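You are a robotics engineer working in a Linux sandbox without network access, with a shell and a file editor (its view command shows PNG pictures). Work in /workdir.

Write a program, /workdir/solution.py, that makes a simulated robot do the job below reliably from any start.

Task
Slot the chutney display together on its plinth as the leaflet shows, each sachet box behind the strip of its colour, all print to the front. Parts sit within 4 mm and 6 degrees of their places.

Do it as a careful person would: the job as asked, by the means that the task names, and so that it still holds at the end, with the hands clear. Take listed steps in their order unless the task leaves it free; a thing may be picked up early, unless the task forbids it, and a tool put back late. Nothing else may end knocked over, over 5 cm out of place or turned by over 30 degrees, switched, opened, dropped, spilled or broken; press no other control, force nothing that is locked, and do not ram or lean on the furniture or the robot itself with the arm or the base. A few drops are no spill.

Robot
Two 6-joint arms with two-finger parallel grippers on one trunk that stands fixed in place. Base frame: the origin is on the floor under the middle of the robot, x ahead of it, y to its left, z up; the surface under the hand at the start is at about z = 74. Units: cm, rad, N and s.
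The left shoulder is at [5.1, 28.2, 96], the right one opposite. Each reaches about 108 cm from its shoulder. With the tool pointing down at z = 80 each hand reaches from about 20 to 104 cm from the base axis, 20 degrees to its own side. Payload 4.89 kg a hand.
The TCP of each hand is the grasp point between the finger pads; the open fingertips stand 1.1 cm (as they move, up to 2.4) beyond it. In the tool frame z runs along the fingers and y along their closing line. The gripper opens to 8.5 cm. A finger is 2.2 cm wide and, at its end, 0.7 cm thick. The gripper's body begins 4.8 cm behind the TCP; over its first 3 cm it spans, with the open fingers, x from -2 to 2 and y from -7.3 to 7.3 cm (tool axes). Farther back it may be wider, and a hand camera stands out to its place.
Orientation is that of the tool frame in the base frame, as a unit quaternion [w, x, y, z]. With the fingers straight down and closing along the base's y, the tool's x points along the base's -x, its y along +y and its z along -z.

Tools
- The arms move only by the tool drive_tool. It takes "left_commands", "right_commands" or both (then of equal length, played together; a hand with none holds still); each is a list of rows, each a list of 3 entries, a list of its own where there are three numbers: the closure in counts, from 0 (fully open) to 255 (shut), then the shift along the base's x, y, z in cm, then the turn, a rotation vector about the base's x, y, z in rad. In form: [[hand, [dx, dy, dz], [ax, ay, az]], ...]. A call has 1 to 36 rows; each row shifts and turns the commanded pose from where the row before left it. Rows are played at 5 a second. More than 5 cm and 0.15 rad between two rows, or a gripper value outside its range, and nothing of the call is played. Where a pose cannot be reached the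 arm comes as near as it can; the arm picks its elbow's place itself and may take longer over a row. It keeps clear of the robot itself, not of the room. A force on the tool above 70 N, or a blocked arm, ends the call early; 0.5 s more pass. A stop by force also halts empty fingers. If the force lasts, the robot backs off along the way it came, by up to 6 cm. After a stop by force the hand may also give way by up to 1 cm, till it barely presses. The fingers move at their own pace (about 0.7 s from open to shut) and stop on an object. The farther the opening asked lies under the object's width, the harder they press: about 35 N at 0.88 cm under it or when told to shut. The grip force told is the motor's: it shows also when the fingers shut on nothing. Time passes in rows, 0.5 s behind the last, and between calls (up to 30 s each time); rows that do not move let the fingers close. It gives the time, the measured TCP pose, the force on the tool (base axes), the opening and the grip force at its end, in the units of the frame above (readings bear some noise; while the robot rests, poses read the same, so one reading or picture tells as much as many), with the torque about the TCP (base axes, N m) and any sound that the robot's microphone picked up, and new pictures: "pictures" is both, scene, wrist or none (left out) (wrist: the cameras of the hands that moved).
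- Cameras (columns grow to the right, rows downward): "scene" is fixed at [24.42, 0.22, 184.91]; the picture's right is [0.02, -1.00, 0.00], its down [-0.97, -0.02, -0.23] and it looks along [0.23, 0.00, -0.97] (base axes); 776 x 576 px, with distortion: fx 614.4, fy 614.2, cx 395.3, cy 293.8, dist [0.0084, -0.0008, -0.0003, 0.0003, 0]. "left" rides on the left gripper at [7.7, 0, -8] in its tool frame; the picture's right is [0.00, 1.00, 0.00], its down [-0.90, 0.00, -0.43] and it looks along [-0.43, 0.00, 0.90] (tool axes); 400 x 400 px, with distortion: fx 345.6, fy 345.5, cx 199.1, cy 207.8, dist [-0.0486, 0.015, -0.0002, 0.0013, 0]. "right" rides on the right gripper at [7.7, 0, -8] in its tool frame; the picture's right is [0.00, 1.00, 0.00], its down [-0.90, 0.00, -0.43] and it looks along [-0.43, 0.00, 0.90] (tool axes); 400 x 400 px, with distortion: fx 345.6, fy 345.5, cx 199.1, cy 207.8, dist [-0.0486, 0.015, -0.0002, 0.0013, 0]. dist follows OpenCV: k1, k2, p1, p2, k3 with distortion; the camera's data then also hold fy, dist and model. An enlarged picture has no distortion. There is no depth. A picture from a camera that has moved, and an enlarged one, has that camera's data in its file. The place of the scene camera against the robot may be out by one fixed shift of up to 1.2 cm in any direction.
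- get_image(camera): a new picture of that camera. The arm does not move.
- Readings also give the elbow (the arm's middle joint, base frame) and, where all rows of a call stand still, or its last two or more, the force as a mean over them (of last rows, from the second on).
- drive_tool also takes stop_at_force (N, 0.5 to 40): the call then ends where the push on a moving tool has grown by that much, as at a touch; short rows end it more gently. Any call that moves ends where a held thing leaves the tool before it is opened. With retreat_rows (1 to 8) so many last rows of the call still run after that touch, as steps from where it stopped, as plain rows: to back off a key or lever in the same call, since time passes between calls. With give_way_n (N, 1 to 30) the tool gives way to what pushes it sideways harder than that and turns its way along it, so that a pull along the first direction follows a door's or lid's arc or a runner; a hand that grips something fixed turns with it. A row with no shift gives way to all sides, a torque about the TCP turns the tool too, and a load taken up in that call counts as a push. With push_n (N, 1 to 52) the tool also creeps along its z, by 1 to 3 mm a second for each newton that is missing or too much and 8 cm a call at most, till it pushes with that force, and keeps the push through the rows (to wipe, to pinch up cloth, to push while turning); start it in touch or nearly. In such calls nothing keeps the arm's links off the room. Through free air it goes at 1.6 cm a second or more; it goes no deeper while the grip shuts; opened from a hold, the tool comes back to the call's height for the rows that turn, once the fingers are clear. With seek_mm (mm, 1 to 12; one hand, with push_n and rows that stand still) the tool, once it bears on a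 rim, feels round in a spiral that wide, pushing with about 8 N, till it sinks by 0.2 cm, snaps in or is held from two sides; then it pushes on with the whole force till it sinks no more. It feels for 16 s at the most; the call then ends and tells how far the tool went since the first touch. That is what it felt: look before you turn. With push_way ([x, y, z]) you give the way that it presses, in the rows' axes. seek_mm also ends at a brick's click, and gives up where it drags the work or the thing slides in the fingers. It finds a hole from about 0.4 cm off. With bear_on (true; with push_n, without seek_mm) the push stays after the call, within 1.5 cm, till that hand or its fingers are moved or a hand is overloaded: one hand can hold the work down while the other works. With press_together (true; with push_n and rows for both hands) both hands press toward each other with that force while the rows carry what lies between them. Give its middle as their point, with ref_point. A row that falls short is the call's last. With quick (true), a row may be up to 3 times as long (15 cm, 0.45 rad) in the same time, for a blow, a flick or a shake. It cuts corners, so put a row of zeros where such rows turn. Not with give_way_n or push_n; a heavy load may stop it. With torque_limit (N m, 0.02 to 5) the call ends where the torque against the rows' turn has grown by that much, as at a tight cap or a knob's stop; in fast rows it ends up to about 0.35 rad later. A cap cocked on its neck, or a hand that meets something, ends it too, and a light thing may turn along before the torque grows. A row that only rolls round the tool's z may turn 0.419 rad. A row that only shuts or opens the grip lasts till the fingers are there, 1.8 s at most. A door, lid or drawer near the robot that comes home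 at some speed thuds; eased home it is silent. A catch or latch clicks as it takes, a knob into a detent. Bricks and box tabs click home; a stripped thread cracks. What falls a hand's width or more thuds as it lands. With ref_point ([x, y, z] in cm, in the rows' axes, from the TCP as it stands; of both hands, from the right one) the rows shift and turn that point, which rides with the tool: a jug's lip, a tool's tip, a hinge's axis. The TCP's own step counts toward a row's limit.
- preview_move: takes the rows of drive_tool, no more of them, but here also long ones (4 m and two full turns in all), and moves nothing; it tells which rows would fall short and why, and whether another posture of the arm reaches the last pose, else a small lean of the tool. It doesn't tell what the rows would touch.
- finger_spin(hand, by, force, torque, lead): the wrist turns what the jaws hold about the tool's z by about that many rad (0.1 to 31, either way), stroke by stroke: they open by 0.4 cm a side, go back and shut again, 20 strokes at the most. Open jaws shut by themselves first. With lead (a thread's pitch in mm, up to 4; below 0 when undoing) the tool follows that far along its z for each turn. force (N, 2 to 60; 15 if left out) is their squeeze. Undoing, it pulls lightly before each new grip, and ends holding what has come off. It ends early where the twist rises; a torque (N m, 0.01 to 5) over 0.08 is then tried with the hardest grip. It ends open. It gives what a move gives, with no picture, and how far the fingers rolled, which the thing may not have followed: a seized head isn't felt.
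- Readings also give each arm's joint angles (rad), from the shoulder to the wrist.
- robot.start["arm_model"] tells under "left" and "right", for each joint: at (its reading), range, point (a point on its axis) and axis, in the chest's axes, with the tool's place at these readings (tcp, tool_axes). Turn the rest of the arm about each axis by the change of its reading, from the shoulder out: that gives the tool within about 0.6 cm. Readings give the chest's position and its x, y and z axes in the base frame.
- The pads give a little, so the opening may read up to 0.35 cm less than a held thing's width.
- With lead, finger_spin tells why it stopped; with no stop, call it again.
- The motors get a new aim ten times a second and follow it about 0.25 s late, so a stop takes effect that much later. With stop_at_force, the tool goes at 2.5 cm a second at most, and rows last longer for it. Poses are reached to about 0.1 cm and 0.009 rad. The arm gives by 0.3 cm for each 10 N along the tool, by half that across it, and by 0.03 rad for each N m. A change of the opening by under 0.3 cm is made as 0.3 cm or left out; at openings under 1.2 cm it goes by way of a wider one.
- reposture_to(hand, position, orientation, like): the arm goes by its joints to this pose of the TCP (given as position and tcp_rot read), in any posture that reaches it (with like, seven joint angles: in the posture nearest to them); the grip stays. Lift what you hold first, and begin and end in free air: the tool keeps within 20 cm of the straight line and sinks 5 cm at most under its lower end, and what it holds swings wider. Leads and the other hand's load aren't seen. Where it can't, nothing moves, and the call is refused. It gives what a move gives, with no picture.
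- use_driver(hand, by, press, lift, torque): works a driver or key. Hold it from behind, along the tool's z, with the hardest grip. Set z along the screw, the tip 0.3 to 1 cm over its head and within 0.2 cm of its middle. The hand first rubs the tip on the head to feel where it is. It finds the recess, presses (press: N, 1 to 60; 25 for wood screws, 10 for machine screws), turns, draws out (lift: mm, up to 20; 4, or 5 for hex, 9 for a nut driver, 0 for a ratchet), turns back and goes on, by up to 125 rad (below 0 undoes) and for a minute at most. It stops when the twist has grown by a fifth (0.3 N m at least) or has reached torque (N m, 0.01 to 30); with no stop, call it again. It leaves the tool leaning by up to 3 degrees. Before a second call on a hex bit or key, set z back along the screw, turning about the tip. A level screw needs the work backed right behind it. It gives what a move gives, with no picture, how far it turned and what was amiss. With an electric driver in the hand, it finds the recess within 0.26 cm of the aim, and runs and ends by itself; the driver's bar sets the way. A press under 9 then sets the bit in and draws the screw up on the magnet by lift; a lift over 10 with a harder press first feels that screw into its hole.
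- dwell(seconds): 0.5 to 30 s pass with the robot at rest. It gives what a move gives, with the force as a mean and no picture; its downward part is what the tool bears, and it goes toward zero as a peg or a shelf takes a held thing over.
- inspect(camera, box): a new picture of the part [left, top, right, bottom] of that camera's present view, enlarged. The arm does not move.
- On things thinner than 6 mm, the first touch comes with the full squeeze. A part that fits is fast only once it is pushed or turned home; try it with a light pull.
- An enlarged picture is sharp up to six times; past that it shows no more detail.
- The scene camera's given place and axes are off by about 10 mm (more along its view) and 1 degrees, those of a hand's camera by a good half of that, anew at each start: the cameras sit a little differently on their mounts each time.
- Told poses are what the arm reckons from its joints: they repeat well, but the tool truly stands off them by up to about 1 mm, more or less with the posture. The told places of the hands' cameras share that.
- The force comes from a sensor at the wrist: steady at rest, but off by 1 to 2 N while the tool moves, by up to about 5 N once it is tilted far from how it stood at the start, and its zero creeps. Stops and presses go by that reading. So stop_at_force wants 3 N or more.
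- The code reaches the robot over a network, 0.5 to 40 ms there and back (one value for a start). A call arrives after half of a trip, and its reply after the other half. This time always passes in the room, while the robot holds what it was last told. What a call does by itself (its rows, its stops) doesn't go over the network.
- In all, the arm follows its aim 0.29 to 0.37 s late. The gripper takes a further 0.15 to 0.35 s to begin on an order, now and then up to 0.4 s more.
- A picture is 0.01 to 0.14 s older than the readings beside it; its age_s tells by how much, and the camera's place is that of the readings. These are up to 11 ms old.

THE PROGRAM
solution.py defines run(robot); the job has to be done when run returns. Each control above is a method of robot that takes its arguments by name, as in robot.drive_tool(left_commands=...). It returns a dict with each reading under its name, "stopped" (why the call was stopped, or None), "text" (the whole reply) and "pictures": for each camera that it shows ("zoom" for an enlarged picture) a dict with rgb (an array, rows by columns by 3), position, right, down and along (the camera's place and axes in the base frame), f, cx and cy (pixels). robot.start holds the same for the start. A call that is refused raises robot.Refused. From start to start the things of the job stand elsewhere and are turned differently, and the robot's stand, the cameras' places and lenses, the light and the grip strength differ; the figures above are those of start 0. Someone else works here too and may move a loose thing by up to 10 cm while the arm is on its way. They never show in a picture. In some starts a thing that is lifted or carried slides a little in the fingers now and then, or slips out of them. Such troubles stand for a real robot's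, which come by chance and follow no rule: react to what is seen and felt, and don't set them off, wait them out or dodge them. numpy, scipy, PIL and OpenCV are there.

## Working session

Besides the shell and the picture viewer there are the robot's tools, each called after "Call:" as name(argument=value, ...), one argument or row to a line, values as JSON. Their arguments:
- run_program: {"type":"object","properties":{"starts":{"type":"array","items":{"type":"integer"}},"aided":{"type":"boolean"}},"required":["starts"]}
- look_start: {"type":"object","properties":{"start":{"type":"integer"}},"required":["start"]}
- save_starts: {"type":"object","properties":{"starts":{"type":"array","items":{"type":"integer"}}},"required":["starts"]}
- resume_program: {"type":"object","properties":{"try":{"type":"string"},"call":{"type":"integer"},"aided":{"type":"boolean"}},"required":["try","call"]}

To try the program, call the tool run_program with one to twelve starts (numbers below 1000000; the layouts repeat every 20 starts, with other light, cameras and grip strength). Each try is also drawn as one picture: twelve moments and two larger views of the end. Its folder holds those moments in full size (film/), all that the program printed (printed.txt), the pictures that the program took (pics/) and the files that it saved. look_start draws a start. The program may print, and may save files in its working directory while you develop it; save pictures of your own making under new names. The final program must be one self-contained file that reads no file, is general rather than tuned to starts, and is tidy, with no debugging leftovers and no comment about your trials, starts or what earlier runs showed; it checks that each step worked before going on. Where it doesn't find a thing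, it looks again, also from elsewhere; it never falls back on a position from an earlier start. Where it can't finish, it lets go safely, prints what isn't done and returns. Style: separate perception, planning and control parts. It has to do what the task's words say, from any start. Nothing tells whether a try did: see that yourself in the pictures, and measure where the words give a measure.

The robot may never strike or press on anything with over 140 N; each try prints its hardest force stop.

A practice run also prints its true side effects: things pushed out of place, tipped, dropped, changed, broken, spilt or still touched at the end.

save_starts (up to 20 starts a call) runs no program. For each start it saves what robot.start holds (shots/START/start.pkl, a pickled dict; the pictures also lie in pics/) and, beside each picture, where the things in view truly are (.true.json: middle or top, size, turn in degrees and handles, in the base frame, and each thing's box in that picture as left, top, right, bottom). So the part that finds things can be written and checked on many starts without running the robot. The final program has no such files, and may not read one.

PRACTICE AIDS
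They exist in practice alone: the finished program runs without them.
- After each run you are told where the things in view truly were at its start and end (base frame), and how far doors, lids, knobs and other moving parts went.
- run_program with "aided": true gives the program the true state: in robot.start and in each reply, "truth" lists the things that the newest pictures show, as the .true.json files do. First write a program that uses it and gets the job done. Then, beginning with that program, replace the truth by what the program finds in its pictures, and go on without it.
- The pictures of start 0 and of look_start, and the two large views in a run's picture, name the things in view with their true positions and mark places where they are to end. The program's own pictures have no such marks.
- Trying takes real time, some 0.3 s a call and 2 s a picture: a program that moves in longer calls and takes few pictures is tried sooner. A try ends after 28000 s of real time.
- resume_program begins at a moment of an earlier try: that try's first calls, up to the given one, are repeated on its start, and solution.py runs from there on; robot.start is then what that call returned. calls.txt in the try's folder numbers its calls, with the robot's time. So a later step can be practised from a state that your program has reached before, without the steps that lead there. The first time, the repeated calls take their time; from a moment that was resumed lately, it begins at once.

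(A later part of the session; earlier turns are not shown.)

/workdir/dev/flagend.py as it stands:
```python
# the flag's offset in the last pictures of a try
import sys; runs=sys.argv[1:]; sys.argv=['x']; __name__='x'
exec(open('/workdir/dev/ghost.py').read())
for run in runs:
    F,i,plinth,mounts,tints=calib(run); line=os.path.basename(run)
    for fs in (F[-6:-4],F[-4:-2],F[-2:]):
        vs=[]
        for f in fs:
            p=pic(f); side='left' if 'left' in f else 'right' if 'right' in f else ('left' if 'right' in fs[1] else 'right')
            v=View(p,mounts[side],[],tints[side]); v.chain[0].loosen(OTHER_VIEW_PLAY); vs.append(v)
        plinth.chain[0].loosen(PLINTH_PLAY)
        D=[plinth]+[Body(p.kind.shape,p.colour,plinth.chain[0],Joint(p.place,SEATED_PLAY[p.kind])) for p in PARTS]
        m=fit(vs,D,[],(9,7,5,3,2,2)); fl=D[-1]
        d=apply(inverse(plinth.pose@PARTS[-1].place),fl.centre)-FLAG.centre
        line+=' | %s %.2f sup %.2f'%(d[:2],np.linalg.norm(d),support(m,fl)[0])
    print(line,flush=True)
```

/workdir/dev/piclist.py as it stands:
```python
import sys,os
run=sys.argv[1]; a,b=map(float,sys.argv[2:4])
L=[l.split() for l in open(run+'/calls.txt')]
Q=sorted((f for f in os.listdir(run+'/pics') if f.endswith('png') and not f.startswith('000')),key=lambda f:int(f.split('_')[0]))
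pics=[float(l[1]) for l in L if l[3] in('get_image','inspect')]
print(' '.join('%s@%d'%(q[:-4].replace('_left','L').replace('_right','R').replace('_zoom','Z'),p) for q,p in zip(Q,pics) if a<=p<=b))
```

```bash
cd /workdir && python3 - <<'E'
import cv2,numpy as np,glob
fs=sorted(glob.glob('runs/067_start54/film/*.png'))
ims=[cv2.imread(f) for f in fs]
print(ims[0].shape)
h,w=ims[0].shape[:2]
cr=[cv2.resize(ims[i][int(h*.3):int(h*.85),int(w*.25):int(w*.75)],None,fx=1.4,fy=1.4) for i in (0,1,2,11)]
cv2.imwrite('/tmp/a.png',np.vstack([np.hstack(cr[:2]),np.hstack(cr[2:])]))
E
head -40 runs/067_start54/calls.txt | cut -c1-150
python3 dev/check.py <<'E'
51: display plinth middle [64.8, 8.3, 75.2], turned -89.0 degrees; stepped rib middle [64.7, 15.9, 83.9], turned 1.0 degrees; stepped rib middle [64.8, 8.3, 83.9], turned 1.0 degrees; stepped rib middle [64.9, 0.9, 83.9], turned 1.0 degrees; display tread middle [58.5, 8.2, 80.6], turned -89.0 degrees; orange front strip middle [55.8, 8.3, 79.8], turned -89.0 degrees; mango sachet box middle [58.5, 8.4, 83.7], turned -89.0 degrees; display tread middle [64.5, 8.3, 85.1], turned -89.0 degrees; green front strip middle [61.8, 8.3, 84.3], turned -89.0 degrees; mint sachet box middle [64.5, 8.3, 88.2], turned -89.0 degrees; display tread middle [70.5, 8.4, 89.6], turned -89.0 degrees; purple front strip middle [67.8, 8.4, 88.8], turned -89.0 degrees; date sachet box middle [70.5, 8.4, 92.7], turned -89.0 degrees; red header board middle [73.8, 8.4, 95.9], turned -89.0 degrees; star flag middle [58.6, -3.7, 85.2], turned -89.0 degrees
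52: display plinth middle [62.6, -1.4, 75.2], turned -95.0 degrees; stepped rib middle [63.3, 6.1, 83.9], turned -5.0 degrees; stepped rib middle [62.6, -1.4, 83.9], turned -5.0 degrees; stepped rib middle [61.9, -8.9, 83.9], turned -5.0 degrees; display tread middle [56.4, -0.8, 80.6], turned -95.0 degrees; orange front strip middle [53.7, -0.6, 79.8], turned -95.0 degrees; mango sachet box middle [56.4, -0.8, 83.7], turned -95.0 degrees; display tread middle [62.4, -1.4, 85.1], turned -95.0 degrees; green front strip middle [59.7, -1.1, 84.3], turned -95.0 degrees; mint sachet box middle [62.2, -1.4, 88.2], turned -95.0 degrees; display tread middle [68.3, -2.0, 89.6], turned -95.0 degrees; purple front strip middle [65.6, -1.7, 88.8], turned -95.0 degrees; date sachet box middle [68.3, -2.0, 92.7], turned -95.0 degrees; red header board middle [71.6, -2.3, 95.9], turned -95.0 degrees; star flag middle [55.2, -12.5, 85.2], turned -95.0 degrees
53: display plinth middle [56.2, -0.6, 75.2], turned -93.0 degrees; stepped rib middle [56.6, 6.9, 83.9], turned -3.0 degrees; stepped rib middle [56.2, -0.6, 83.9], turned -3.0 degrees; stepped rib middle [55.9, -8.1, 83.9], turned -3.0 degrees; display tread middle [49.9, -0.3, 80.6], turned -92.0 degrees; orange front strip middle [47.3, -0.1, 79.8], turned -93.0 degrees; mango sachet box middle [49.9, -0.2, 83.7], turned -93.0 degrees; display tread middle [55.9, -0.6, 85.1], turned -92.0 degrees; green front strip middle [53.2, -0.4, 84.3], turned -93.0 degrees; mint sachet box middle [55.9, -0.5, 88.2], turned -92.0 degrees; display tread middle [61.9, -0.9, 89.6], turned -92.0 degrees; purple front strip middle [59.2, -0.7, 88.8], turned -93.0 degrees; date sachet box middle [61.9, -0.8, 92.7], turned -93.0 degrees; red header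 board middle [65.2, -1.0, 95.9], turned -93.0 degrees; star flag middle [49.3, -12.3, 85.2], turned -93.0 degrees
54: display plinth middle [62.6, 8.1, 75.2], turned -91.0 degrees; stepped rib middle [62.7, 15.6, 83.9], turned -1.0 degrees; stepped rib middle [62.6, 8.1, 83.9], turned -1.0 degrees; stepped rib middle [62.5, 0.6, 83.9], turned -1.0 degrees; display tread middle [56.3, 8.2, 80.6], turned -91.0 degrees; orange front strip middle [53.6, 8.2, 79.8], turned -91.0 degrees; mango sachet box middle [56.3, 8.2, 83.7], turned -91.0 degrees; display tread middle [62.3, 8.1, 85.1], turned -91.0 degrees; green front strip middle [59.6, 8.1, 84.3], turned -91.0 degrees; mint sachet box middle [62.3, 8.0, 88.2], turned -91.0 degrees; display tread middle [68.3, 8.0, 89.6], turned -91.0 degrees; purple front strip middle [65.6, 8.0, 88.8], turned -91.0 degrees; date sachet box middle [68.3, 8.0, 92.7], turned -91.0 degrees; red header board middle [71.6, 7.9, 95.9], turned -91.0 degrees; star flag middle [56.2, -3.9, 85.2], turned -91.0 degrees
55: display plinth middle [57.5, -4.1, 75.2], turned -94.0 degrees; stepped rib middle [58.0, 3.3, 83.9], turned -4.0 degrees; stepped rib middle [57.5, -4.1, 83.9], turned -4.0 degrees; stepped rib middle [57.0, -11.6, 83.9], turned -4.0 degrees; display tread middle [51.2, -3.8, 80.6], turned -94.0 degrees; orange front strip middle [48.6, -3.6, 79.8], turned -93.0 degrees; mango sachet box middle [51.2, -3.7, 83.7], turned -94.0 degrees; display tread middle [57.2, -4.1, 85.1], turned -94.0 degrees; green front strip middle [54.5, -3.9, 84.3], turned -94.0 degrees; mint sachet box middle [57.3, -4.0, 88.2], turned -94.0 degrees; display tread middle [63.1, -4.5, 89.6], turned -94.0 degrees; purple front strip middle [60.5, -4.3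, 88.8], turned -94.0 degrees; date sachet box middle [63.2, -4.5, 92.7], turned -93.0 degrees; red header board middle [66.5, -4.7, 95.9], turned -94.0 degrees; star flag middle [50.5, -15.9, 85.2], turned -94.0 degrees
56: display plinth middle [60.2, -5.9, 75.2], turned -93.0 degrees; stepped rib middle [60.6, 1.6, 83.9], turned -3.0 degrees; stepped rib middle [60.2, -5.9, 83.9], turned -3.0 degrees; stepped rib middle [59.8, -13.4, 83.9], turned -3.0 degrees; display tread middle [54.0, -5.5, 80.6], turned -93.0 degrees; orange front strip middle [51.3, -5.3, 79.8], turned -93.0 degrees; mango sachet box middle [53.7, -5.4, 83.7], turned -93.0 degrees; display tread middle [60.0, -5.8, 85.1], turned -93.0 degrees; green front strip middle [57.2, -5.7, 84.3], turned -93.0 degrees; mint sachet box middle [60.0, -5.8, 88.2], turned -93.0 degrees; display tread middle [65.9, -6.1, 89.6], turned -93.0 degrees; purple front strip middle [63.2, -6.0, 88.8], turned -93.0 degrees; date sachet box middle [65.9, -6.1, 92.7], turned -93.0 degrees; red header board middle [69.2, -6.3, 95.9], turned -93.0 degrees; star flag middle [53.3, -17.4, 85.2], turned -93.0 degrees
E
python3 dev/flagend.py runs/067_start55 runs/067_start56
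```

```text
(400, 640, 3)
1 0.1 s preview_move
2 2.5 s drive_tool
3 2.5 s preview_move
4 4.7 s drive_tool
5 7.0 s drive_tool
6 7.0 s preview_move
7 7.0 s preview_move
8 8.8 s drive_tool
9 8.8 s get_image
10 9.4 s preview_move
11 11.4 s drive_tool
12 11.4 s get_image
13 11.5 s preview_move
14 11.5 s preview_move
15 11.5 s preview_move
16 13.7 s drive_tool
17 13.7 s get_image
18 13.8 s preview_move
19 17.8 s drive_tool
20 17.8 s get_image
21 17.8 s preview_move
22 22.1 s drive_tool
23 22.1 s get_image
24 22.1 s preview_move
25 25.1 s drive_tool
26 25.1 s get_image
27 25.2 s preview_move
28 28.2 s drive_tool
29 28.2 s get_image
30 28.6 s preview_move
31 28.6 s preview_move
32 33.4 s drive_tool
33 33.4 s get_image
34 33.8 s preview_move
35 33.8 s preview_move
36 35.6 s drive_tool
37 35.6 s get_image
38 36.1 s preview_move
39 36.1 s preview_move
40 38.1 s drive_tool
51 14 parts; worst 0.17 cm (star flag); worst turn 0
52 14 parts; worst 0.29 cm (star flag); worst turn 0
53 14 parts; worst 0.14 cm (star flag); worst turn 1
54 14 parts; worst 0.13 cm (star flag); worst turn 0
55 14 parts; worst 0.24 cm (star flag); worst turn 1
56 14 parts; worst 0.26 cm (mango sachet box); worst turn 0
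067_start55 | [ 0.11 -0.11] 0.16 sup 0.85 | [ 0.11 -0.14] 0.18 sup 0.95 | [ 0.14 -0.12] 0.18 sup 0.80
067_start56 | [-0.11 -0.09] 0.15 sup 0.86 | [-0.1 -0.1] 0.14 sup 0.90 | [-0.12 -0.12] 0.17 sup 0.86
```

View /tmp/a.png

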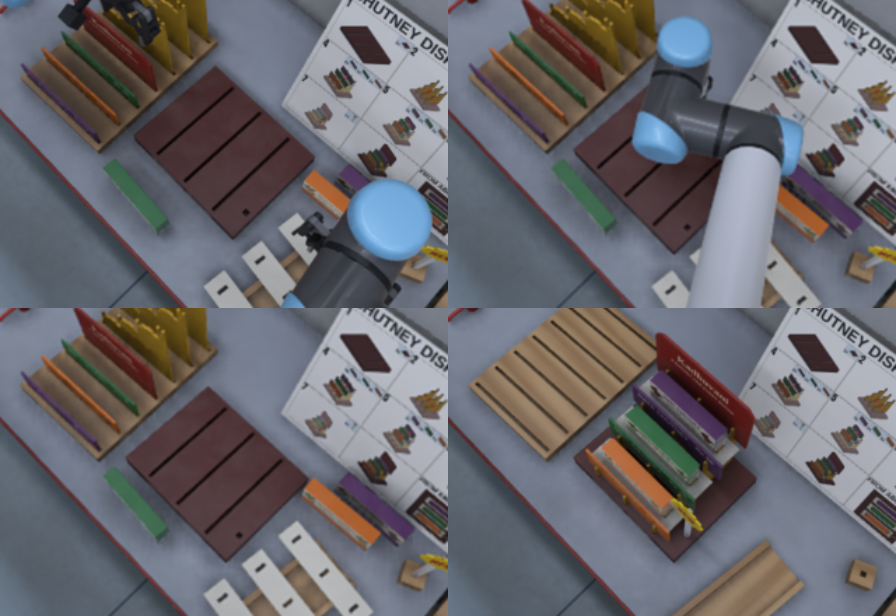

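Call:
run_program(
  starts=[57,58,59,60,61,62],
)

```text
start 57: the program ran to its end; ended at 813 s after 572 calls; force stops 0; side effects: none; picture: runs/068_start57/film.png
truly, at the start (base frame, cm): display plinth middle [57.5, 0.0, 75.2], turned -90.0 degrees; stepped rib middle [63.6, 27.7, 84.0], turned -90.0 degrees; stepped rib middle [68.6, 27.7, 84.0], turned -90.0 degrees; stepped rib middle [73.6, 27.7, 84.0], turned -90.0 degrees; display tread middle [40.3, -28.2, 75.6], turned -91.0 degrees; orange front strip middle [48.6, 27.7, 77.6], turned -90.0 degrees; mango sachet box middle [67.3, -24.3, 76.8], turned -93.0 degrees; display tread middle [48.5, -28.4, 75.6], turned -91.0 degrees; green front strip middle [53.6, 27.7, 77.6], turned -90.0 degrees; mint sachet box middle [42.3, -0.1, 76.8], turned -90.0 degrees; display tread middle [56.8, -28.6, 75.6], turned -91.0 degrees; purple front strip middle [43.6, 27.7, 77.6], turned -90.0 degrees; date sachet box middle [72.2, -26.8, 76.8], turned -89.0 degrees; red header board middle [58.6, 27.7, 81.1], turned -90.0 degrees; star flag middle [63.7, -39.8, 85.2], turned -88.0 degrees; tread rest middle [48.5, -28.4, 74.7], turned -91.0 degrees
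truly, at the end (base frame, cm): display plinth middle [57.4, 0.0, 75.2], turned -90.0 degrees; stepped rib middle [57.5, 7.5, 83.9], turned 0.0 degrees; stepped rib middle [57.5, 0.0, 83.9], turned 0.0 degrees; stepped rib middle [57.5, -7.5, 83.9], turned 0.0 degrees; display tread middle [51.1, -0.1, 80.6], turned -90.0 degrees; orange front strip middle [48.5, -0.1, 79.8], turned -90.0 degrees; mango sachet box middle [51.2, 0.1, 83.7], turned -90.0 degrees; display tread middle [57.2, 0.0, 85.1], turned -90.0 degrees; green front strip middle [54.5, -0.1, 84.3], turned -90.0 degrees; mint sachet box middle [57.1, -0.1, 88.2], turned -90.0 degrees; display tread middle [63.2, -0.1, 89.6], turned -90.0 degrees; purple front strip middle [60.5, -0.1, 88.8], turned -90.0 degrees; date sachet box middle [63.2, -0.2, 92.7], turned -90.0 degrees; red header board middle [66.5, -0.1, 95.9], turned -90.0 degrees; star flag middle [51.2, -12.2, 85.2], turned -90.0 degrees; coriander sauce bottle middle [51.2, -54.2, 84.2], turned -55.0 degrees
The display is built.

start 58: the program ran to its end; ended at 1038 s after 648 calls; force stops 0; side effects: none; picture: runs/068_start58/film.png
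truly, at the start (base frame, cm): display plinth middle [64.8, 4.9, 75.2], turned -92.0 degrees; stepped rib middle [68.1, 33.1, 84.0], turned -97.0 degrees; stepped rib middle [73.1, 32.5, 84.0], turned -97.0 degrees; stepped rib middle [78.0, 31.9, 84.0], turned -97.0 degrees; display tread middle [47.8, -27.1, 75.6], turned -91.0 degrees; orange front strip middle [53.2, 34.9, 77.6], turned -97.0 degrees; mango sachet box middle [72.6, -19.6, 76.8], turned -91.0 degrees; display tread middle [56.1, -27.3, 75.6], turned -91.0 degrees; green front strip middle [58.2, 34.3, 77.6], turned -97.0 degrees; mint sachet box middle [44.9, 10.0, 76.8], turned -80.0 degrees; display tread middle [64.4, -27.5, 75.6], turned -91.0 degrees; purple front strip middle [48.2, 35.5, 77.6], turned -97.0 degrees; date sachet box middle [77.5, -22.0, 76.8], turned -90.0 degrees; red header board middle [63.1, 33.7, 81.1], turned -97.0 degrees; star flag middle [75.2, -35.8, 85.2], turned -89.0 degrees; leaflet middle [89.4, -18.0, 87.3], turned -90.0 degrees
truly, at the end (base frame, cm): display plinth middle [64.9, 4.9, 75.2], turned -92.0 degrees; stepped rib middle [65.1, 12.4, 83.9], turned -2.0 degrees; stepped rib middle [64.9, 4.9, 83.9], turned -2.0 degrees; stepped rib middle [64.6, -2.6, 83.9], turned -2.0 degrees; display tread middle [58.6, 5.1, 80.6], turned -92.0 degrees; orange front strip middle [55.9, 5.2, 79.8], turned -92.0 degrees; mango sachet box middle [58.5, 5.1, 83.7], turned -92.0 degrees; display tread middle [64.6, 4.9, 85.1], turned -92.0 degrees; green front strip middle [61.9, 5.0, 84.3], turned -92.0 degrees; mint sachet box middle [64.5, 4.8, 88.2], turned -92.0 degrees; display tread middle [70.5, 4.8, 89.6], turned -92.0 degrees; purple front strip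 middle [67.9, 4.8, 88.8], turned -92.0 degrees; date sachet box middle [70.5, 4.8, 92.7], turned -92.0 degrees; red header board middle [73.9, 4.6, 95.9], turned -92.0 degrees; star flag middle [58.2, -7.0, 85.2], turned -92.0 degrees; coriander sauce bottle middle [56.2, -49.2, 84.2], turned -55.0 degrees
The display is built.

start 59: the program ran to its end; ended at 835 s after 550 calls; force stops 0; side effects: none; picture: runs/068_start59/film.png
truly, at the start (base frame, cm): display plinth middle [55.8, -7.0, 75.2], turned -84.0 degrees; stepped rib middle [61.7, 22.3, 84.0], turned -92.0 degrees; stepped rib middle [66.7, 22.2, 84.0], turned -92.0 degrees; stepped rib middle [71.7, 22.0, 84.0], turned -92.0 degrees; display tread middle [37.9, -35.6, 75.6], turned -87.0 degrees; orange front strip middle [46.7, 22.7, 77.6], turned -92.0 degrees; mango sachet box middle [62.3, -32.3, 76.8], turned -92.0 degrees; display tread middle [46.2, -35.2, 75.6], turned -87.0 degrees; green front strip middle [51.7, 22.6, 77.6], turned -92.0 degrees; mint sachet box middle [35.7, -6.1, 76.8], turned -84.0 degrees; display tread middle [54.5, -34.8, 75.6], turned -87.0 degrees; purple front strip middle [41.7, 22.9, 77.6], turned -92.0 degrees; date sachet box middle [67.5, -37.0, 76.8], turned -90.0 degrees; red header board middle [56.7, 22.4, 81.1], turned -92.0 degrees; star flag middle [62.7, -49.1, 85.2], turned -78.0 degrees; leaflet middle [79.4, -33.0, 87.3], turned -90.0 degrees
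truly, at the end (base frame, cm): display plinth middle [55.8, -7.0, 75.2], turned -84.0 degrees; stepped rib middle [55.0, 0.4, 83.9], turned 6.0 degrees; stepped rib middle [55.7, -7.1, 83.9], turned 6.0 degrees; stepped rib middle [56.5, -14.5, 83.9], turned 6.0 degrees; display tread middle [49.5, -7.7, 80.6], turned -85.0 degrees; orange front strip middle [46.8, -7.9, 79.8], turned -84.0 degrees; mango sachet box middle [49.5, -7.7, 83.7], turned -85.0 degrees; display tread middle [55.4, -7.1, 85.1], turned -84.0 degrees; green front strip middle [52.7, -7.4, 84.3], turned -84.0 degrees; mint sachet box middle [55.5, -7.1, 88.2], turned -85.0 degrees; display tread middle [61.4, -6.5, 89.6], turned -84.0 degrees; purple front strip middle [58.7, -6.7, 88.8], turned -84.0 degrees; date sachet box middle [61.4, -6.5, 92.7], turned -84.0 degrees; red header board middle [64.7, -6.2, 95.9], turned -84.0 degrees; star flag middle [50.7, -19.4, 85.2], turned -84.0 degrees; coriander sauce bottle middle [46.2, -64.2, 84.2], turned -55.0 degrees
The display is built.

start 60: the program ran to its end; ended at 908 s after 593 calls; force stops 0; side effects: none; picture: runs/068_start60/film.png
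truly, at the start (base frame, cm): display plinth middle [53.8, 4.0, 75.2], turned -91.0 degrees; stepped rib middle [62.3, 39.2, 84.0], turned -80.0 degrees; stepped rib middle [67.2, 40.1, 84.0], turned -80.0 degrees; stepped rib middle [72.1, 40.9, 84.0], turned -80.0 degrees; display tread middle [36.8, -25.5, 75.6], turned -93.0 degrees; orange front strip middle [47.5, 36.5, 77.6], turned -80.0 degrees; mango sachet box middle [63.1, -20.5, 76.8], turned -91.0 degrees; display tread middle [45.1, -25.8, 75.6], turned -93.0 degrees; green front strip middle [52.4, 37.4, 77.6], turned -80.0 degrees; mint sachet box middle [38.5, 1.6, 76.8], turned -94.0 degrees; display tread middle [53.3, -26.2, 75.6], turned -93.0 degrees; purple front strip middle [42.6, 35.6, 77.6], turned -80.0 degrees; date sachet box middle [67.5, -22.0, 76.8], turned -90.0 degrees; red header board middle [57.3, 38.3, 81.1], turned -80.0 degrees; star flag middle [60.8, -35.6, 85.2], turned -88.0 degrees; leaflet middle [79.4, -18.0, 87.3], turned -90.0 degrees
truly, at the end (base frame, cm): display plinth middle [53.8, 4.0, 75.2], turned -91.0 degrees; stepped rib middle [53.9, 11.5, 83.9], turned -1.0 degrees; stepped rib middle [53.8, 4.0, 83.9], turned -1.0 degrees; stepped rib middle [53.7, -3.5, 83.9], turned -1.0 degrees; display tread middle [47.5, 4.1, 80.6], turned -91.0 degrees; orange front strip middle [44.8, 4.2, 79.8], turned -91.0 degrees; mango sachet box middle [47.4, 4.2, 83.7], turned -91.0 degrees; display tread middle [53.4, 4.1, 85.1], turned -91.0 degrees; green front strip middle [50.7, 4.0, 84.3], turned -91.0 degrees; mint sachet box middle [53.4, 4.2, 88.2], turned -91.0 degrees; display tread middle [59.4, 4.0, 89.6], turned -91.0 degrees; purple front strip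 middle [56.7, 4.0, 88.8], turned -91.0 degrees; date sachet box middle [59.5, 4.0, 92.7], turned -91.0 degrees; red header board middle [62.8, 3.9, 95.9], turned -91.0 degrees; star flag middle [47.4, -7.9, 85.2], turned -91.0 degrees; coriander sauce bottle middle [46.2, -49.2, 84.2], turned -55.0 degrees
The display is built.

start 61: the program ran to its end; ended at 828 s after 552 calls; force stops 0; side effects: none; picture: runs/068_start61/film.png
truly, at the start (base frame, cm): display plinth middle [58.7, -7.1, 75.2], turned -89.0 degrees; stepped rib middle [61.6, 29.6, 84.0], turned -85.0 degrees; stepped rib middle [66.6, 30.0, 84.0], turned -85.0 degrees; stepped rib middle [71.6, 30.4, 84.0], turned -85.0 degrees; display tread middle [42.5, -34.8, 75.6], turned -86.0 degrees; orange front strip middle [46.7, 28.2, 77.6], turned -85.0 degrees; mango sachet box middle [66.6, -31.5, 76.8], turned -97.0 degrees; display tread middle [50.8, -34.2, 75.6], turned -86.0 degrees; green front strip middle [51.7, 28.7, 77.6], turned -85.0 degrees; mint sachet box middle [40.8, 6.9, 76.8], turned -85.0 degrees; display tread middle [59.0, -33.7, 75.6], turned -86.0 degrees; purple front strip middle [41.7, 27.8, 77.6], turned -85.0 degrees; date sachet box middle [72.5, -32.0, 76.8], turned -90.0 degrees; red header board middle [56.7, 29.1, 81.1], turned -85.0 degrees; star flag middle [69.6, -44.5, 85.2], turned -88.0 degrees; coriander sauce bottle middle [58.8, -59.2, 84.2], turned -140.0 degrees
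truly, at the end (base frame, cm): display plinth middle [58.6, -7.2, 75.2], turned -90.0 degrees; stepped rib middle [58.5, 0.3, 83.9], turned 0.0 degrees; stepped rib middle [58.6, -7.2, 83.9], turned 0.0 degrees; stepped rib middle [58.6, -14.7, 83.9], turned 0.0 degrees; display tread middle [52.3, -7.1, 80.6], turned -90.0 degrees; orange front strip middle [49.6, -7.2, 79.8], turned -90.0 degrees; mango sachet box middle [52.3, -7.2, 83.7], turned -90.0 degrees; display tread middle [58.3, -7.2, 85.1], turned -90.0 degrees; green front strip middle [55.6, -7.2, 84.3], turned -90.0 degrees; mint sachet box middle [58.2, -7.4, 88.2], turned -90.0 degrees; display tread middle [64.2, -7.1, 89.6], turned -90.0 degrees; purple front strip middle [61.6, -7.1, 88.8], turned -90.0 degrees; date sachet box middle [64.3, -7.0, 92.7], turned -89.0 degrees; red header board middle [67.6, -7.1, 95.9], turned -90.0 degrees; star flag middle [52.5, -19.1, 85.2], turned -90.0 degrees; coriander sauce bottle middle [51.2, -59.2, 84.2], turned -55.0 degrees
The display is built.

start 62: the program ran to its end; ended at 840 s after 545 calls; force stops 0; side effects: none; picture: runs/068_start62/film.png
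truly, at the start (base frame, cm): display plinth middle [60.4, -5.8, 75.2], turned -96.0 degrees; stepped rib middle [69.8, 28.9, 84.0], turned -85.0 degrees; stepped rib middle [74.7, 29.4, 84.0], turned -85.0 degrees; stepped rib middle [79.7, 29.9, 84.0], turned -85.0 degrees; display tread middle [41.3, -34.5, 75.6], turned -94.0 degrees; orange front strip middle [54.8, 27.5, 77.6], turned -85.0 degrees; mango sachet box middle [66.1, -29.9, 76.8], turned -85.0 degrees; display tread middle [49.6, -35.1, 75.6], turned -94.0 degrees; green front strip middle [59.8, 28.0, 77.6], turned -85.0 degrees; mint sachet box middle [41.2, -10.4, 76.8], turned 79.0 degrees; display tread middle [57.8, -35.7, 75.6], turned -94.0 degrees; purple front strip middle [49.9, 27.0, 77.6], turned -85.0 degrees; date sachet box middle [72.5, -32.0, 76.8], turned -90.0 degrees; red header board middle [64.8, 28.5, 81.1], turned -85.0 degrees; star flag middle [65.6, -42.7, 85.2], turned -115.0 degrees; flag foot middle [66.1, -42.9, 75.5], turned -115.0 degrees
truly, at the end (base frame, cm): display plinth middle [60.3, -5.8, 75.2], turned -96.0 degrees; stepped rib middle [61.1, 1.7, 83.9], turned -6.0 degrees; stepped rib middle [60.2, -5.8, 83.9], turned -6.0 degrees; stepped rib middle [59.4, -13.3, 83.9], turned -6.0 degrees; display tread middle [54.0, -5.1, 80.6], turned -97.0 degrees; orange front strip middle [51.3, -4.8, 79.8], turned -96.0 degrees; mango sachet box middle [54.0, -5.1, 83.7], turned -96.0 degrees; display tread middle [59.9, -5.7, 85.1], turned -97.0 degrees; green front strip middle [57.2, -5.5, 84.3], turned -96.0 degrees; mint sachet box middle [59.9, -5.7, 88.2], turned -96.0 degrees; display tread middle [65.9, -6.4, 89.6], turned -96.0 degrees; purple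 front strip middle [63.2, -6.1, 88.8], turned -96.0 degrees; date sachet box middle [65.9, -6.4, 92.7], turned -97.0 degrees; red header board middle [69.2, -6.8, 95.9], turned -96.0 degrees; star flag middle [52.7, -17.0, 85.2], turned -96.0 degrees; coriander sauce bottle middle [51.2, -59.2, 84.2], turned -55.0 degrees
The display is built.
```

```bash
cd /workdir && python3 dev/check.py <<'E'
57: display plinth middle [57.4, 0.0, 75.2], turned -90.0 degrees; stepped rib middle [57.5, 7.5, 83.9], turned 0.0 degrees; stepped rib middle [57.5, 0.0, 83.9], turned 0.0 degrees; stepped rib middle [57.5, -7.5, 83.9], turned 0.0 degrees; display tread middle [51.1, -0.1, 80.6], turned -90.0 degrees; orange front strip middle [48.5, -0.1, 79.8], turned -90.0 degrees; mango sachet box middle [51.2, 0.1, 83.7], turned -90.0 degrees; display tread middle [57.2, 0.0, 85.1], turned -90.0 degrees; green front strip middle [54.5, -0.1, 84.3], turned -90.0 degrees; mint sachet box middle [57.1, -0.1, 88.2], turned -90.0 degrees; display tread middle [63.2, -0.1, 89.6], turned -90.0 degrees; purple front strip middle [60.5, -0.1, 88.8], turned -90.0 degrees; date sachet box middle [63.2, -0.2, 92.7], turned -90.0 degrees; red header board middle [66.5, -0.1, 95.9], turned -90.0 degrees; star flag middle [51.2, -12.2, 85.2], turned -90.0 degrees
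58: display plinth middle [64.9, 4.9, 75.2], turned -92.0 degrees; stepped rib middle [65.1, 12.4, 83.9], turned -2.0 degrees; stepped rib middle [64.9, 4.9, 83.9], turned -2.0 degrees; stepped rib middle [64.6, -2.6, 83.9], turned -2.0 degrees; display tread middle [58.6, 5.1, 80.6], turned -92.0 degrees; orange front strip middle [55.9, 5.2, 79.8], turned -92.0 degrees; mango sachet box middle [58.5, 5.1, 83.7], turned -92.0 degrees; display tread middle [64.6, 4.9, 85.1], turned -92.0 degrees; green front strip middle [61.9, 5.0, 84.3], turned -92.0 degrees; mint sachet box middle [64.5, 4.8, 88.2], turned -92.0 degrees; display tread middle [70.5, 4.8, 89.6], turned -92.0 degrees; purple front strip middle [67.9, 4.8, 88.8], turned -92.0 degrees; date sachet box middle [70.5, 4.8, 92.7], turned -92.0 degrees; red header board middle [73.9, 4.6, 95.9], turned -92.0 degrees; star flag middle [58.2, -7.0, 85.2], turned -92.0 degrees
59: display plinth middle [55.8, -7.0, 75.2], turned -84.0 degrees; stepped rib middle [55.0, 0.4, 83.9], turned 6.0 degrees; stepped rib middle [55.7, -7.1, 83.9], turned 6.0 degrees; stepped rib middle [56.5, -14.5, 83.9], turned 6.0 degrees; display tread middle [49.5, -7.7, 80.6], turned -85.0 degrees; orange front strip middle [46.8, -7.9, 79.8], turned -84.0 degrees; mango sachet box middle [49.5, -7.7, 83.7], turned -85.0 degrees; display tread middle [55.4, -7.1, 85.1], turned -84.0 degrees; green front strip middle [52.7, -7.4, 84.3], turned -84.0 degrees; mint sachet box middle [55.5, -7.1, 88.2], turned -85.0 degrees; display tread middle [61.4, -6.5, 89.6], turned -84.0 degrees; purple front strip middle [58.7, -6.7, 88.8], turned -84.0 degrees; date sachet box middle [61.4, -6.5, 92.7], turned -84.0 degrees; red header board middle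 [64.7, -6.2, 95.9], turned -84.0 degrees; star flag middle [50.7, -19.4, 85.2], turned -84.0 degrees
60: display plinth middle [53.8, 4.0, 75.2], turned -91.0 degrees; stepped rib middle [53.9, 11.5, 83.9], turned -1.0 degrees; stepped rib middle [53.8, 4.0, 83.9], turned -1.0 degrees; stepped rib middle [53.7, -3.5, 83.9], turned -1.0 degrees; display tread middle [47.5, 4.1, 80.6], turned -91.0 degrees; orange front strip middle [44.8, 4.2, 79.8], turned -91.0 degrees; mango sachet box middle [47.4, 4.2, 83.7], turned -91.0 degrees; display tread middle [53.4, 4.1, 85.1], turned -91.0 degrees; green front strip middle [50.7, 4.0, 84.3], turned -91.0 degrees; mint sachet box middle [53.4, 4.2, 88.2], turned -91.0 degrees; display tread middle [59.4, 4.0, 89.6], turned -91.0 degrees; purple front strip middle [56.7, 4.0, 88.8], turned -91.0 degrees; date sachet box middle [59.5, 4.0, 92.7], turned -91.0 degrees; red header board middle [62.8, 3.9, 95.9], turned -91.0 degrees; star flag middle [47.4, -7.9, 85.2], turned -91.0 degrees
61: display plinth middle [58.6, -7.2, 75.2], turned -90.0 degrees; stepped rib middle [58.5, 0.3, 83.9], turned 0.0 degrees; stepped rib middle [58.6, -7.2, 83.9], turned 0.0 degrees; stepped rib middle [58.6, -14.7, 83.9], turned 0.0 degrees; display tread middle [52.3, -7.1, 80.6], turned -90.0 degrees; orange front strip middle [49.6, -7.2, 79.8], turned -90.0 degrees; mango sachet box middle [52.3, -7.2, 83.7], turned -90.0 degrees; display tread middle [58.3, -7.2, 85.1], turned -90.0 degrees; green front strip middle [55.6, -7.2, 84.3], turned -90.0 degrees; mint sachet box middle [58.2, -7.4, 88.2], turned -90.0 degrees; display tread middle [64.2, -7.1, 89.6], turned -90.0 degrees; purple front strip middle [61.6, -7.1, 88.8], turned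 -90.0 degrees; date sachet box middle [64.3, -7.0, 92.7], turned -89.0 degrees; red header board middle [67.6, -7.1, 95.9], turned -90.0 degrees; star flag middle [52.5, -19.1, 85.2], turned -90.0 degrees
62: display plinth middle [60.3, -5.8, 75.2], turned -96.0 degrees; stepped rib middle [61.1, 1.7, 83.9], turned -6.0 degrees; stepped rib middle [60.2, -5.8, 83.9], turned -6.0 degrees; stepped rib middle [59.4, -13.3, 83.9], turned -6.0 degrees; display tread middle [54.0, -5.1, 80.6], turned -97.0 degrees; orange front strip middle [51.3, -4.8, 79.8], turned -96.0 degrees; mango sachet box middle [54.0, -5.1, 83.7], turned -96.0 degrees; display tread middle [59.9, -5.7, 85.1], turned -97.0 degrees; green front strip middle [57.2, -5.5, 84.3], turned -96.0 degrees; mint sachet box middle [59.9, -5.7, 88.2], turned -96.0 degrees; display tread middle [65.9, -6.4, 89.6], turned -96.0 degrees; purple front strip middle [63.2, -6.1, 88.8], turned -96.0 degrees; date sachet box middle [65.9, -6.4, 92.7], turned -97.0 degrees; red header board middle [69.2, -6.8, 95.9], turned -96.0 degrees; star flag middle [52.7, -17.0, 85.2], turned -96.0 degrees
E
python3 dev/flagend.py runs/068_* ; cat dev/rounds.py; python3 dev/rounds.py 067; cp /tmp/a.png /tmp/r067.png; python3 dev/rounds.py 068; cp /tmp/a.png /tmp/r068.png
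```

```text
57 14 parts; worst 0.22 cm (date sachet box); worst turn 0
58 14 parts; worst 0.20 cm (star flag); worst turn 0
59 14 parts; worst 0.19 cm (star flag); worst turn 1
60 14 parts; worst 0.23 cm (mint sachet box); worst turn 0
61 14 parts; worst 0.23 cm (mint sachet box); worst turn 1
62 14 parts; worst 0.14 cm (star flag); worst turn 1
import sys,glob,os,cv2,numpy as np
# finds runs of >=4 plain pictures with a move between each (a look round a stray part) after the survey
ims=[]
for d in sorted(glob.glob('/workdir/runs/%s_*'%sys.argv[1])):
    C=[l.split() for l in open(d+'/calls.txt')]; C=[(int(c[0]),float(c[1]),c[3]) for c in C if c[3]!='preview_move']
    s=''.join({'drive_tool':'d','get_image':'g','inspect':'i'}.get(c[2],'o') for c in C)
    pics=sorted(f for f in os.listdir(d+'/pics') if f.endswith('.png')); import re; ev=[]
    for m in re.finditer('(dg){4,}',s):
        t=C[m.start()][1]
        if t>85:
            k=sum(ch in 'gi' for ch in s[:m.start()+6]); ev.append(round(t))
            off=len(pics)-sum(ch in 'gi' for ch in s)
            im=cv2.resize(cv2.imread(d+'/pics/'+pics[off+k-1]),(330,330)); cv2.putText(im,'%s t=%d'%(d.split('_')[-1],t),(4,18),0,.6,(0,255,255),2); ims.append(im)
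    print(d.split('/')[-1],'end',C[-1][1],'looks round at',ev)
if ims:
    ims+=[np.zeros_like(ims[0])]*(-len(ims)%5 if len(ims)>5 else 0); cv2.imwrite('/tmp/a.png',np.vstack([np.hstack(ims[i:i+5]) for i in range(0,len(ims),5)]))
067_start51 end 787.6 looks round at []
067_start52 end 872.1 looks round at []
067_start53 end 868.1 looks round at []
067_start54 end 794.2 looks round at [97]
067_start55 end 775.1 looks round at []
067_start56 end 796.1 looks round at []
068_start57 end 813.5 looks round at [93]
068_start58 end 1038.2 looks round at [946]
068_start59 end 835.4 looks round at []
068_start60 end 907.7 looks round at [351, 413]
068_start61 end 827.6 looks round at []
068_start62 end 840.1 looks round at []Traceback (most recent call last):
  File "/workdir/dev/flagend.py", line 5, in <module>
    F,i,plinth,mounts,tints=calib(run); line=os.path.basename(run)
    ^^^^^^^^^^^^^^^^^^^^^^^
TypeError: cannot unpack non-iterable NoneType object
```

View /tmp/r068.png

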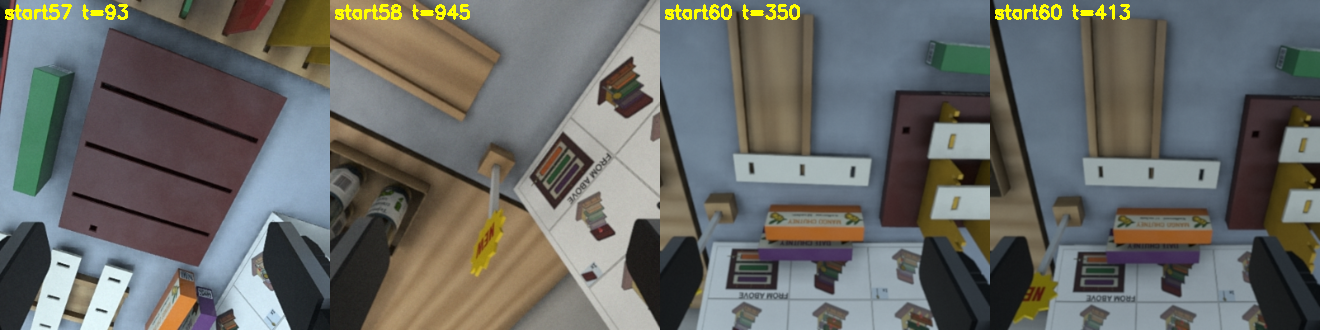

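View /tmp/r067.png

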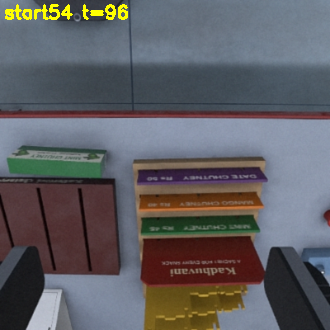

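View /workdir/runs/068_start58/film.png

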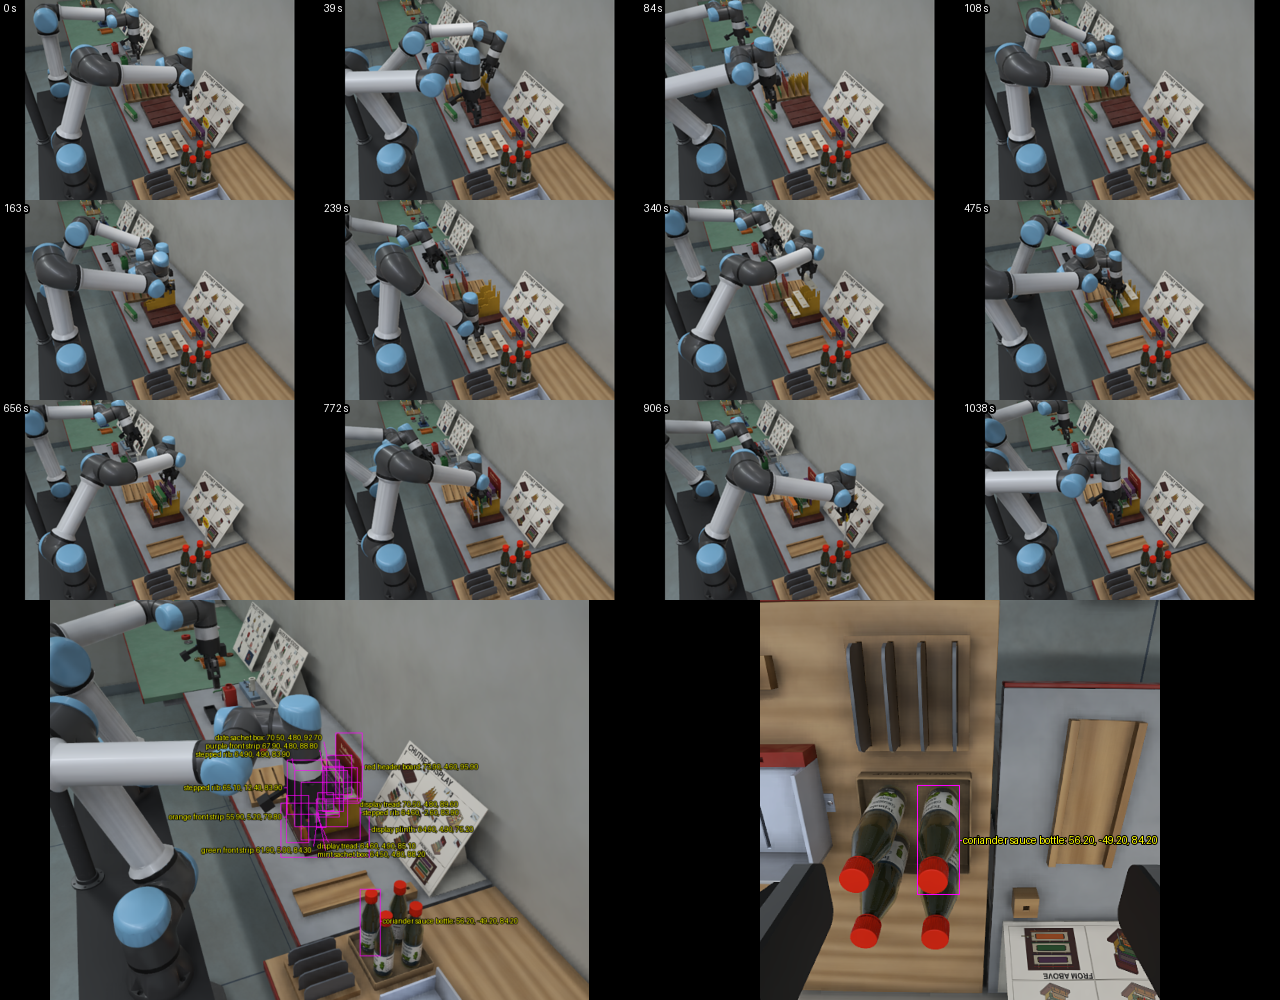

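```bash
cd /workdir; awk '$4!="preview_move" && $2>725 && $2<1000' runs/068_start58/calls.txt | cut -c1-140 | awk '{printf "%s:%s:%s", $1,$2,substr($4,1,3); for(i=5;i<=NF;i++) printf " %s",$i; printf " | "}' | fold -w 220; echo; python3 dev/piclist.py runs/068_start58 725 1000 | head -80
```

```text
479:727.0:dri | 480:728.8:dri | 481:731.2:dri | 482:739.2:dri | 483:745.5:dri | 484:745.5:ins | 485:745.5:get | 486:747.9:dri | 487:747.9:ins | 488:747.9:get | 489:750.0:dri | 490:751.7:dri | 491:753.3:dri | 492:772.1:dr
i | 493:772.1:ins | 494:772.1:get | 495:775.4:dri | 496:775.4:ins | 497:775.5:get | 498:777.8:dri | 499:777.8:ins | 500:777.8:get | 501:780.6:dri | 502:780.6:ins | 503:780.7:get | 505:783.1:dri | 506:783.2:get | 507:783.
2:get | 508:786.3:dri | 509:786.3:get | 510:786.3:get | 511:788.9:dri | 512:788.9:get | 513:789.0:get | 514:791.1:dri | 515:792.6:dri | 516:793.8:dri | 517:811.1:dri | 518:812.6:dri | 519:812.6:get | 520:812.7:get | 521:
815.1:dri | 522:815.1:get | 523:815.2:get | 524:817.5:dri | 525:817.5:get | 526:817.5:get | 527:819.8:dri | 528:819.8:get | 529:819.9:get | 530:820.6:get | 531:820.7:get | 532:822.9:dri | 533:823.0:get | 534:823.0:get | 
535:825.2:dri | 536:826.9:dri | 537:828.2:dri | 538:845.5:dri | 539:847.2:dri | 540:847.3:get | 541:847.3:get | 542:849.9:dri | 543:850.0:get | 544:850.0:get | 545:852.6:dri | 546:852.6:get | 547:852.7:get | 548:855.1:dr
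i | 549:856.8:dri | 550:858.1:dri | 551:875.4:dri | 552:877.1:dri | 553:877.1:get | 554:877.1:get | 555:879.7:dri | 556:879.7:get | 557:879.7:get | 558:882.2:dri | 559:882.3:get | 560:882.3:get | 561:884.8:dri | 562:884.
9:get | 563:884.9:get | 564:887.2:dri | 565:887.2:get | 566:887.3:get | 567:889.6:dri | 568:891.1:dri | 569:899.1:dri | 570:900.4:dri | 571:902.3:dri | 572:905.8:dri | 573:908.0:dri | 575:910.9:dri | 576:910.9:get | 577:
911.0:get | 578:916.4:dri | 579:920.8:dri | 580:922.5:dri | 581:927.2:dri | 582:931.1:dri | 584:934.0:dri | 585:935.9:dri | 587:939.9:dri | 588:939.9:ins | 589:942.8:dri | 592:945.8:dri | 593:945.8:get | 595:950.5:dri | 
596:950.6:get | 598:953.5:dri | 599:953.5:get | 601:956.5:dri | 602:956.5:get | 604:959.5:dri | 605:959.5:get | 607:962.4:dri | 608:962.5:get | 609:972.3:dri | 611:974.2:dri | 612:978.1:dri | 613:979.5:dri | 614:979.5:ge
t | 615:980.9:dri | 616:985.4:dri | 617:986.9:dri | 618:989.2:dri | 619:993.7:dri | 620:997.4:dri | 
532Z@745 533R@745 535Z@747 536R@747 542Z@772 543R@772 545Z@775 546R@775 548Z@777 549R@777 551Z@780 552R@780 555L@783 556R@783 558L@786 559R@786 561L@788 562R@789 568L@812 569R@812 572L@815 573R@815 575L@817 576R@817 578L@819 579R@819 580L@820 581R@820 583L@823 584R@823 590L@847 591R@847 593L@850 594R@850 596L@852 597R@852 604L@877 605R@877 607L@879 608R@879 610L@882 611R@882 613L@884 614R@884 616L@887 617R@887 628L@910 629R@911 640Z@939 645R@945 648R@950 652R@953 655R@956 658R@959 661R@962 667R@979
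```

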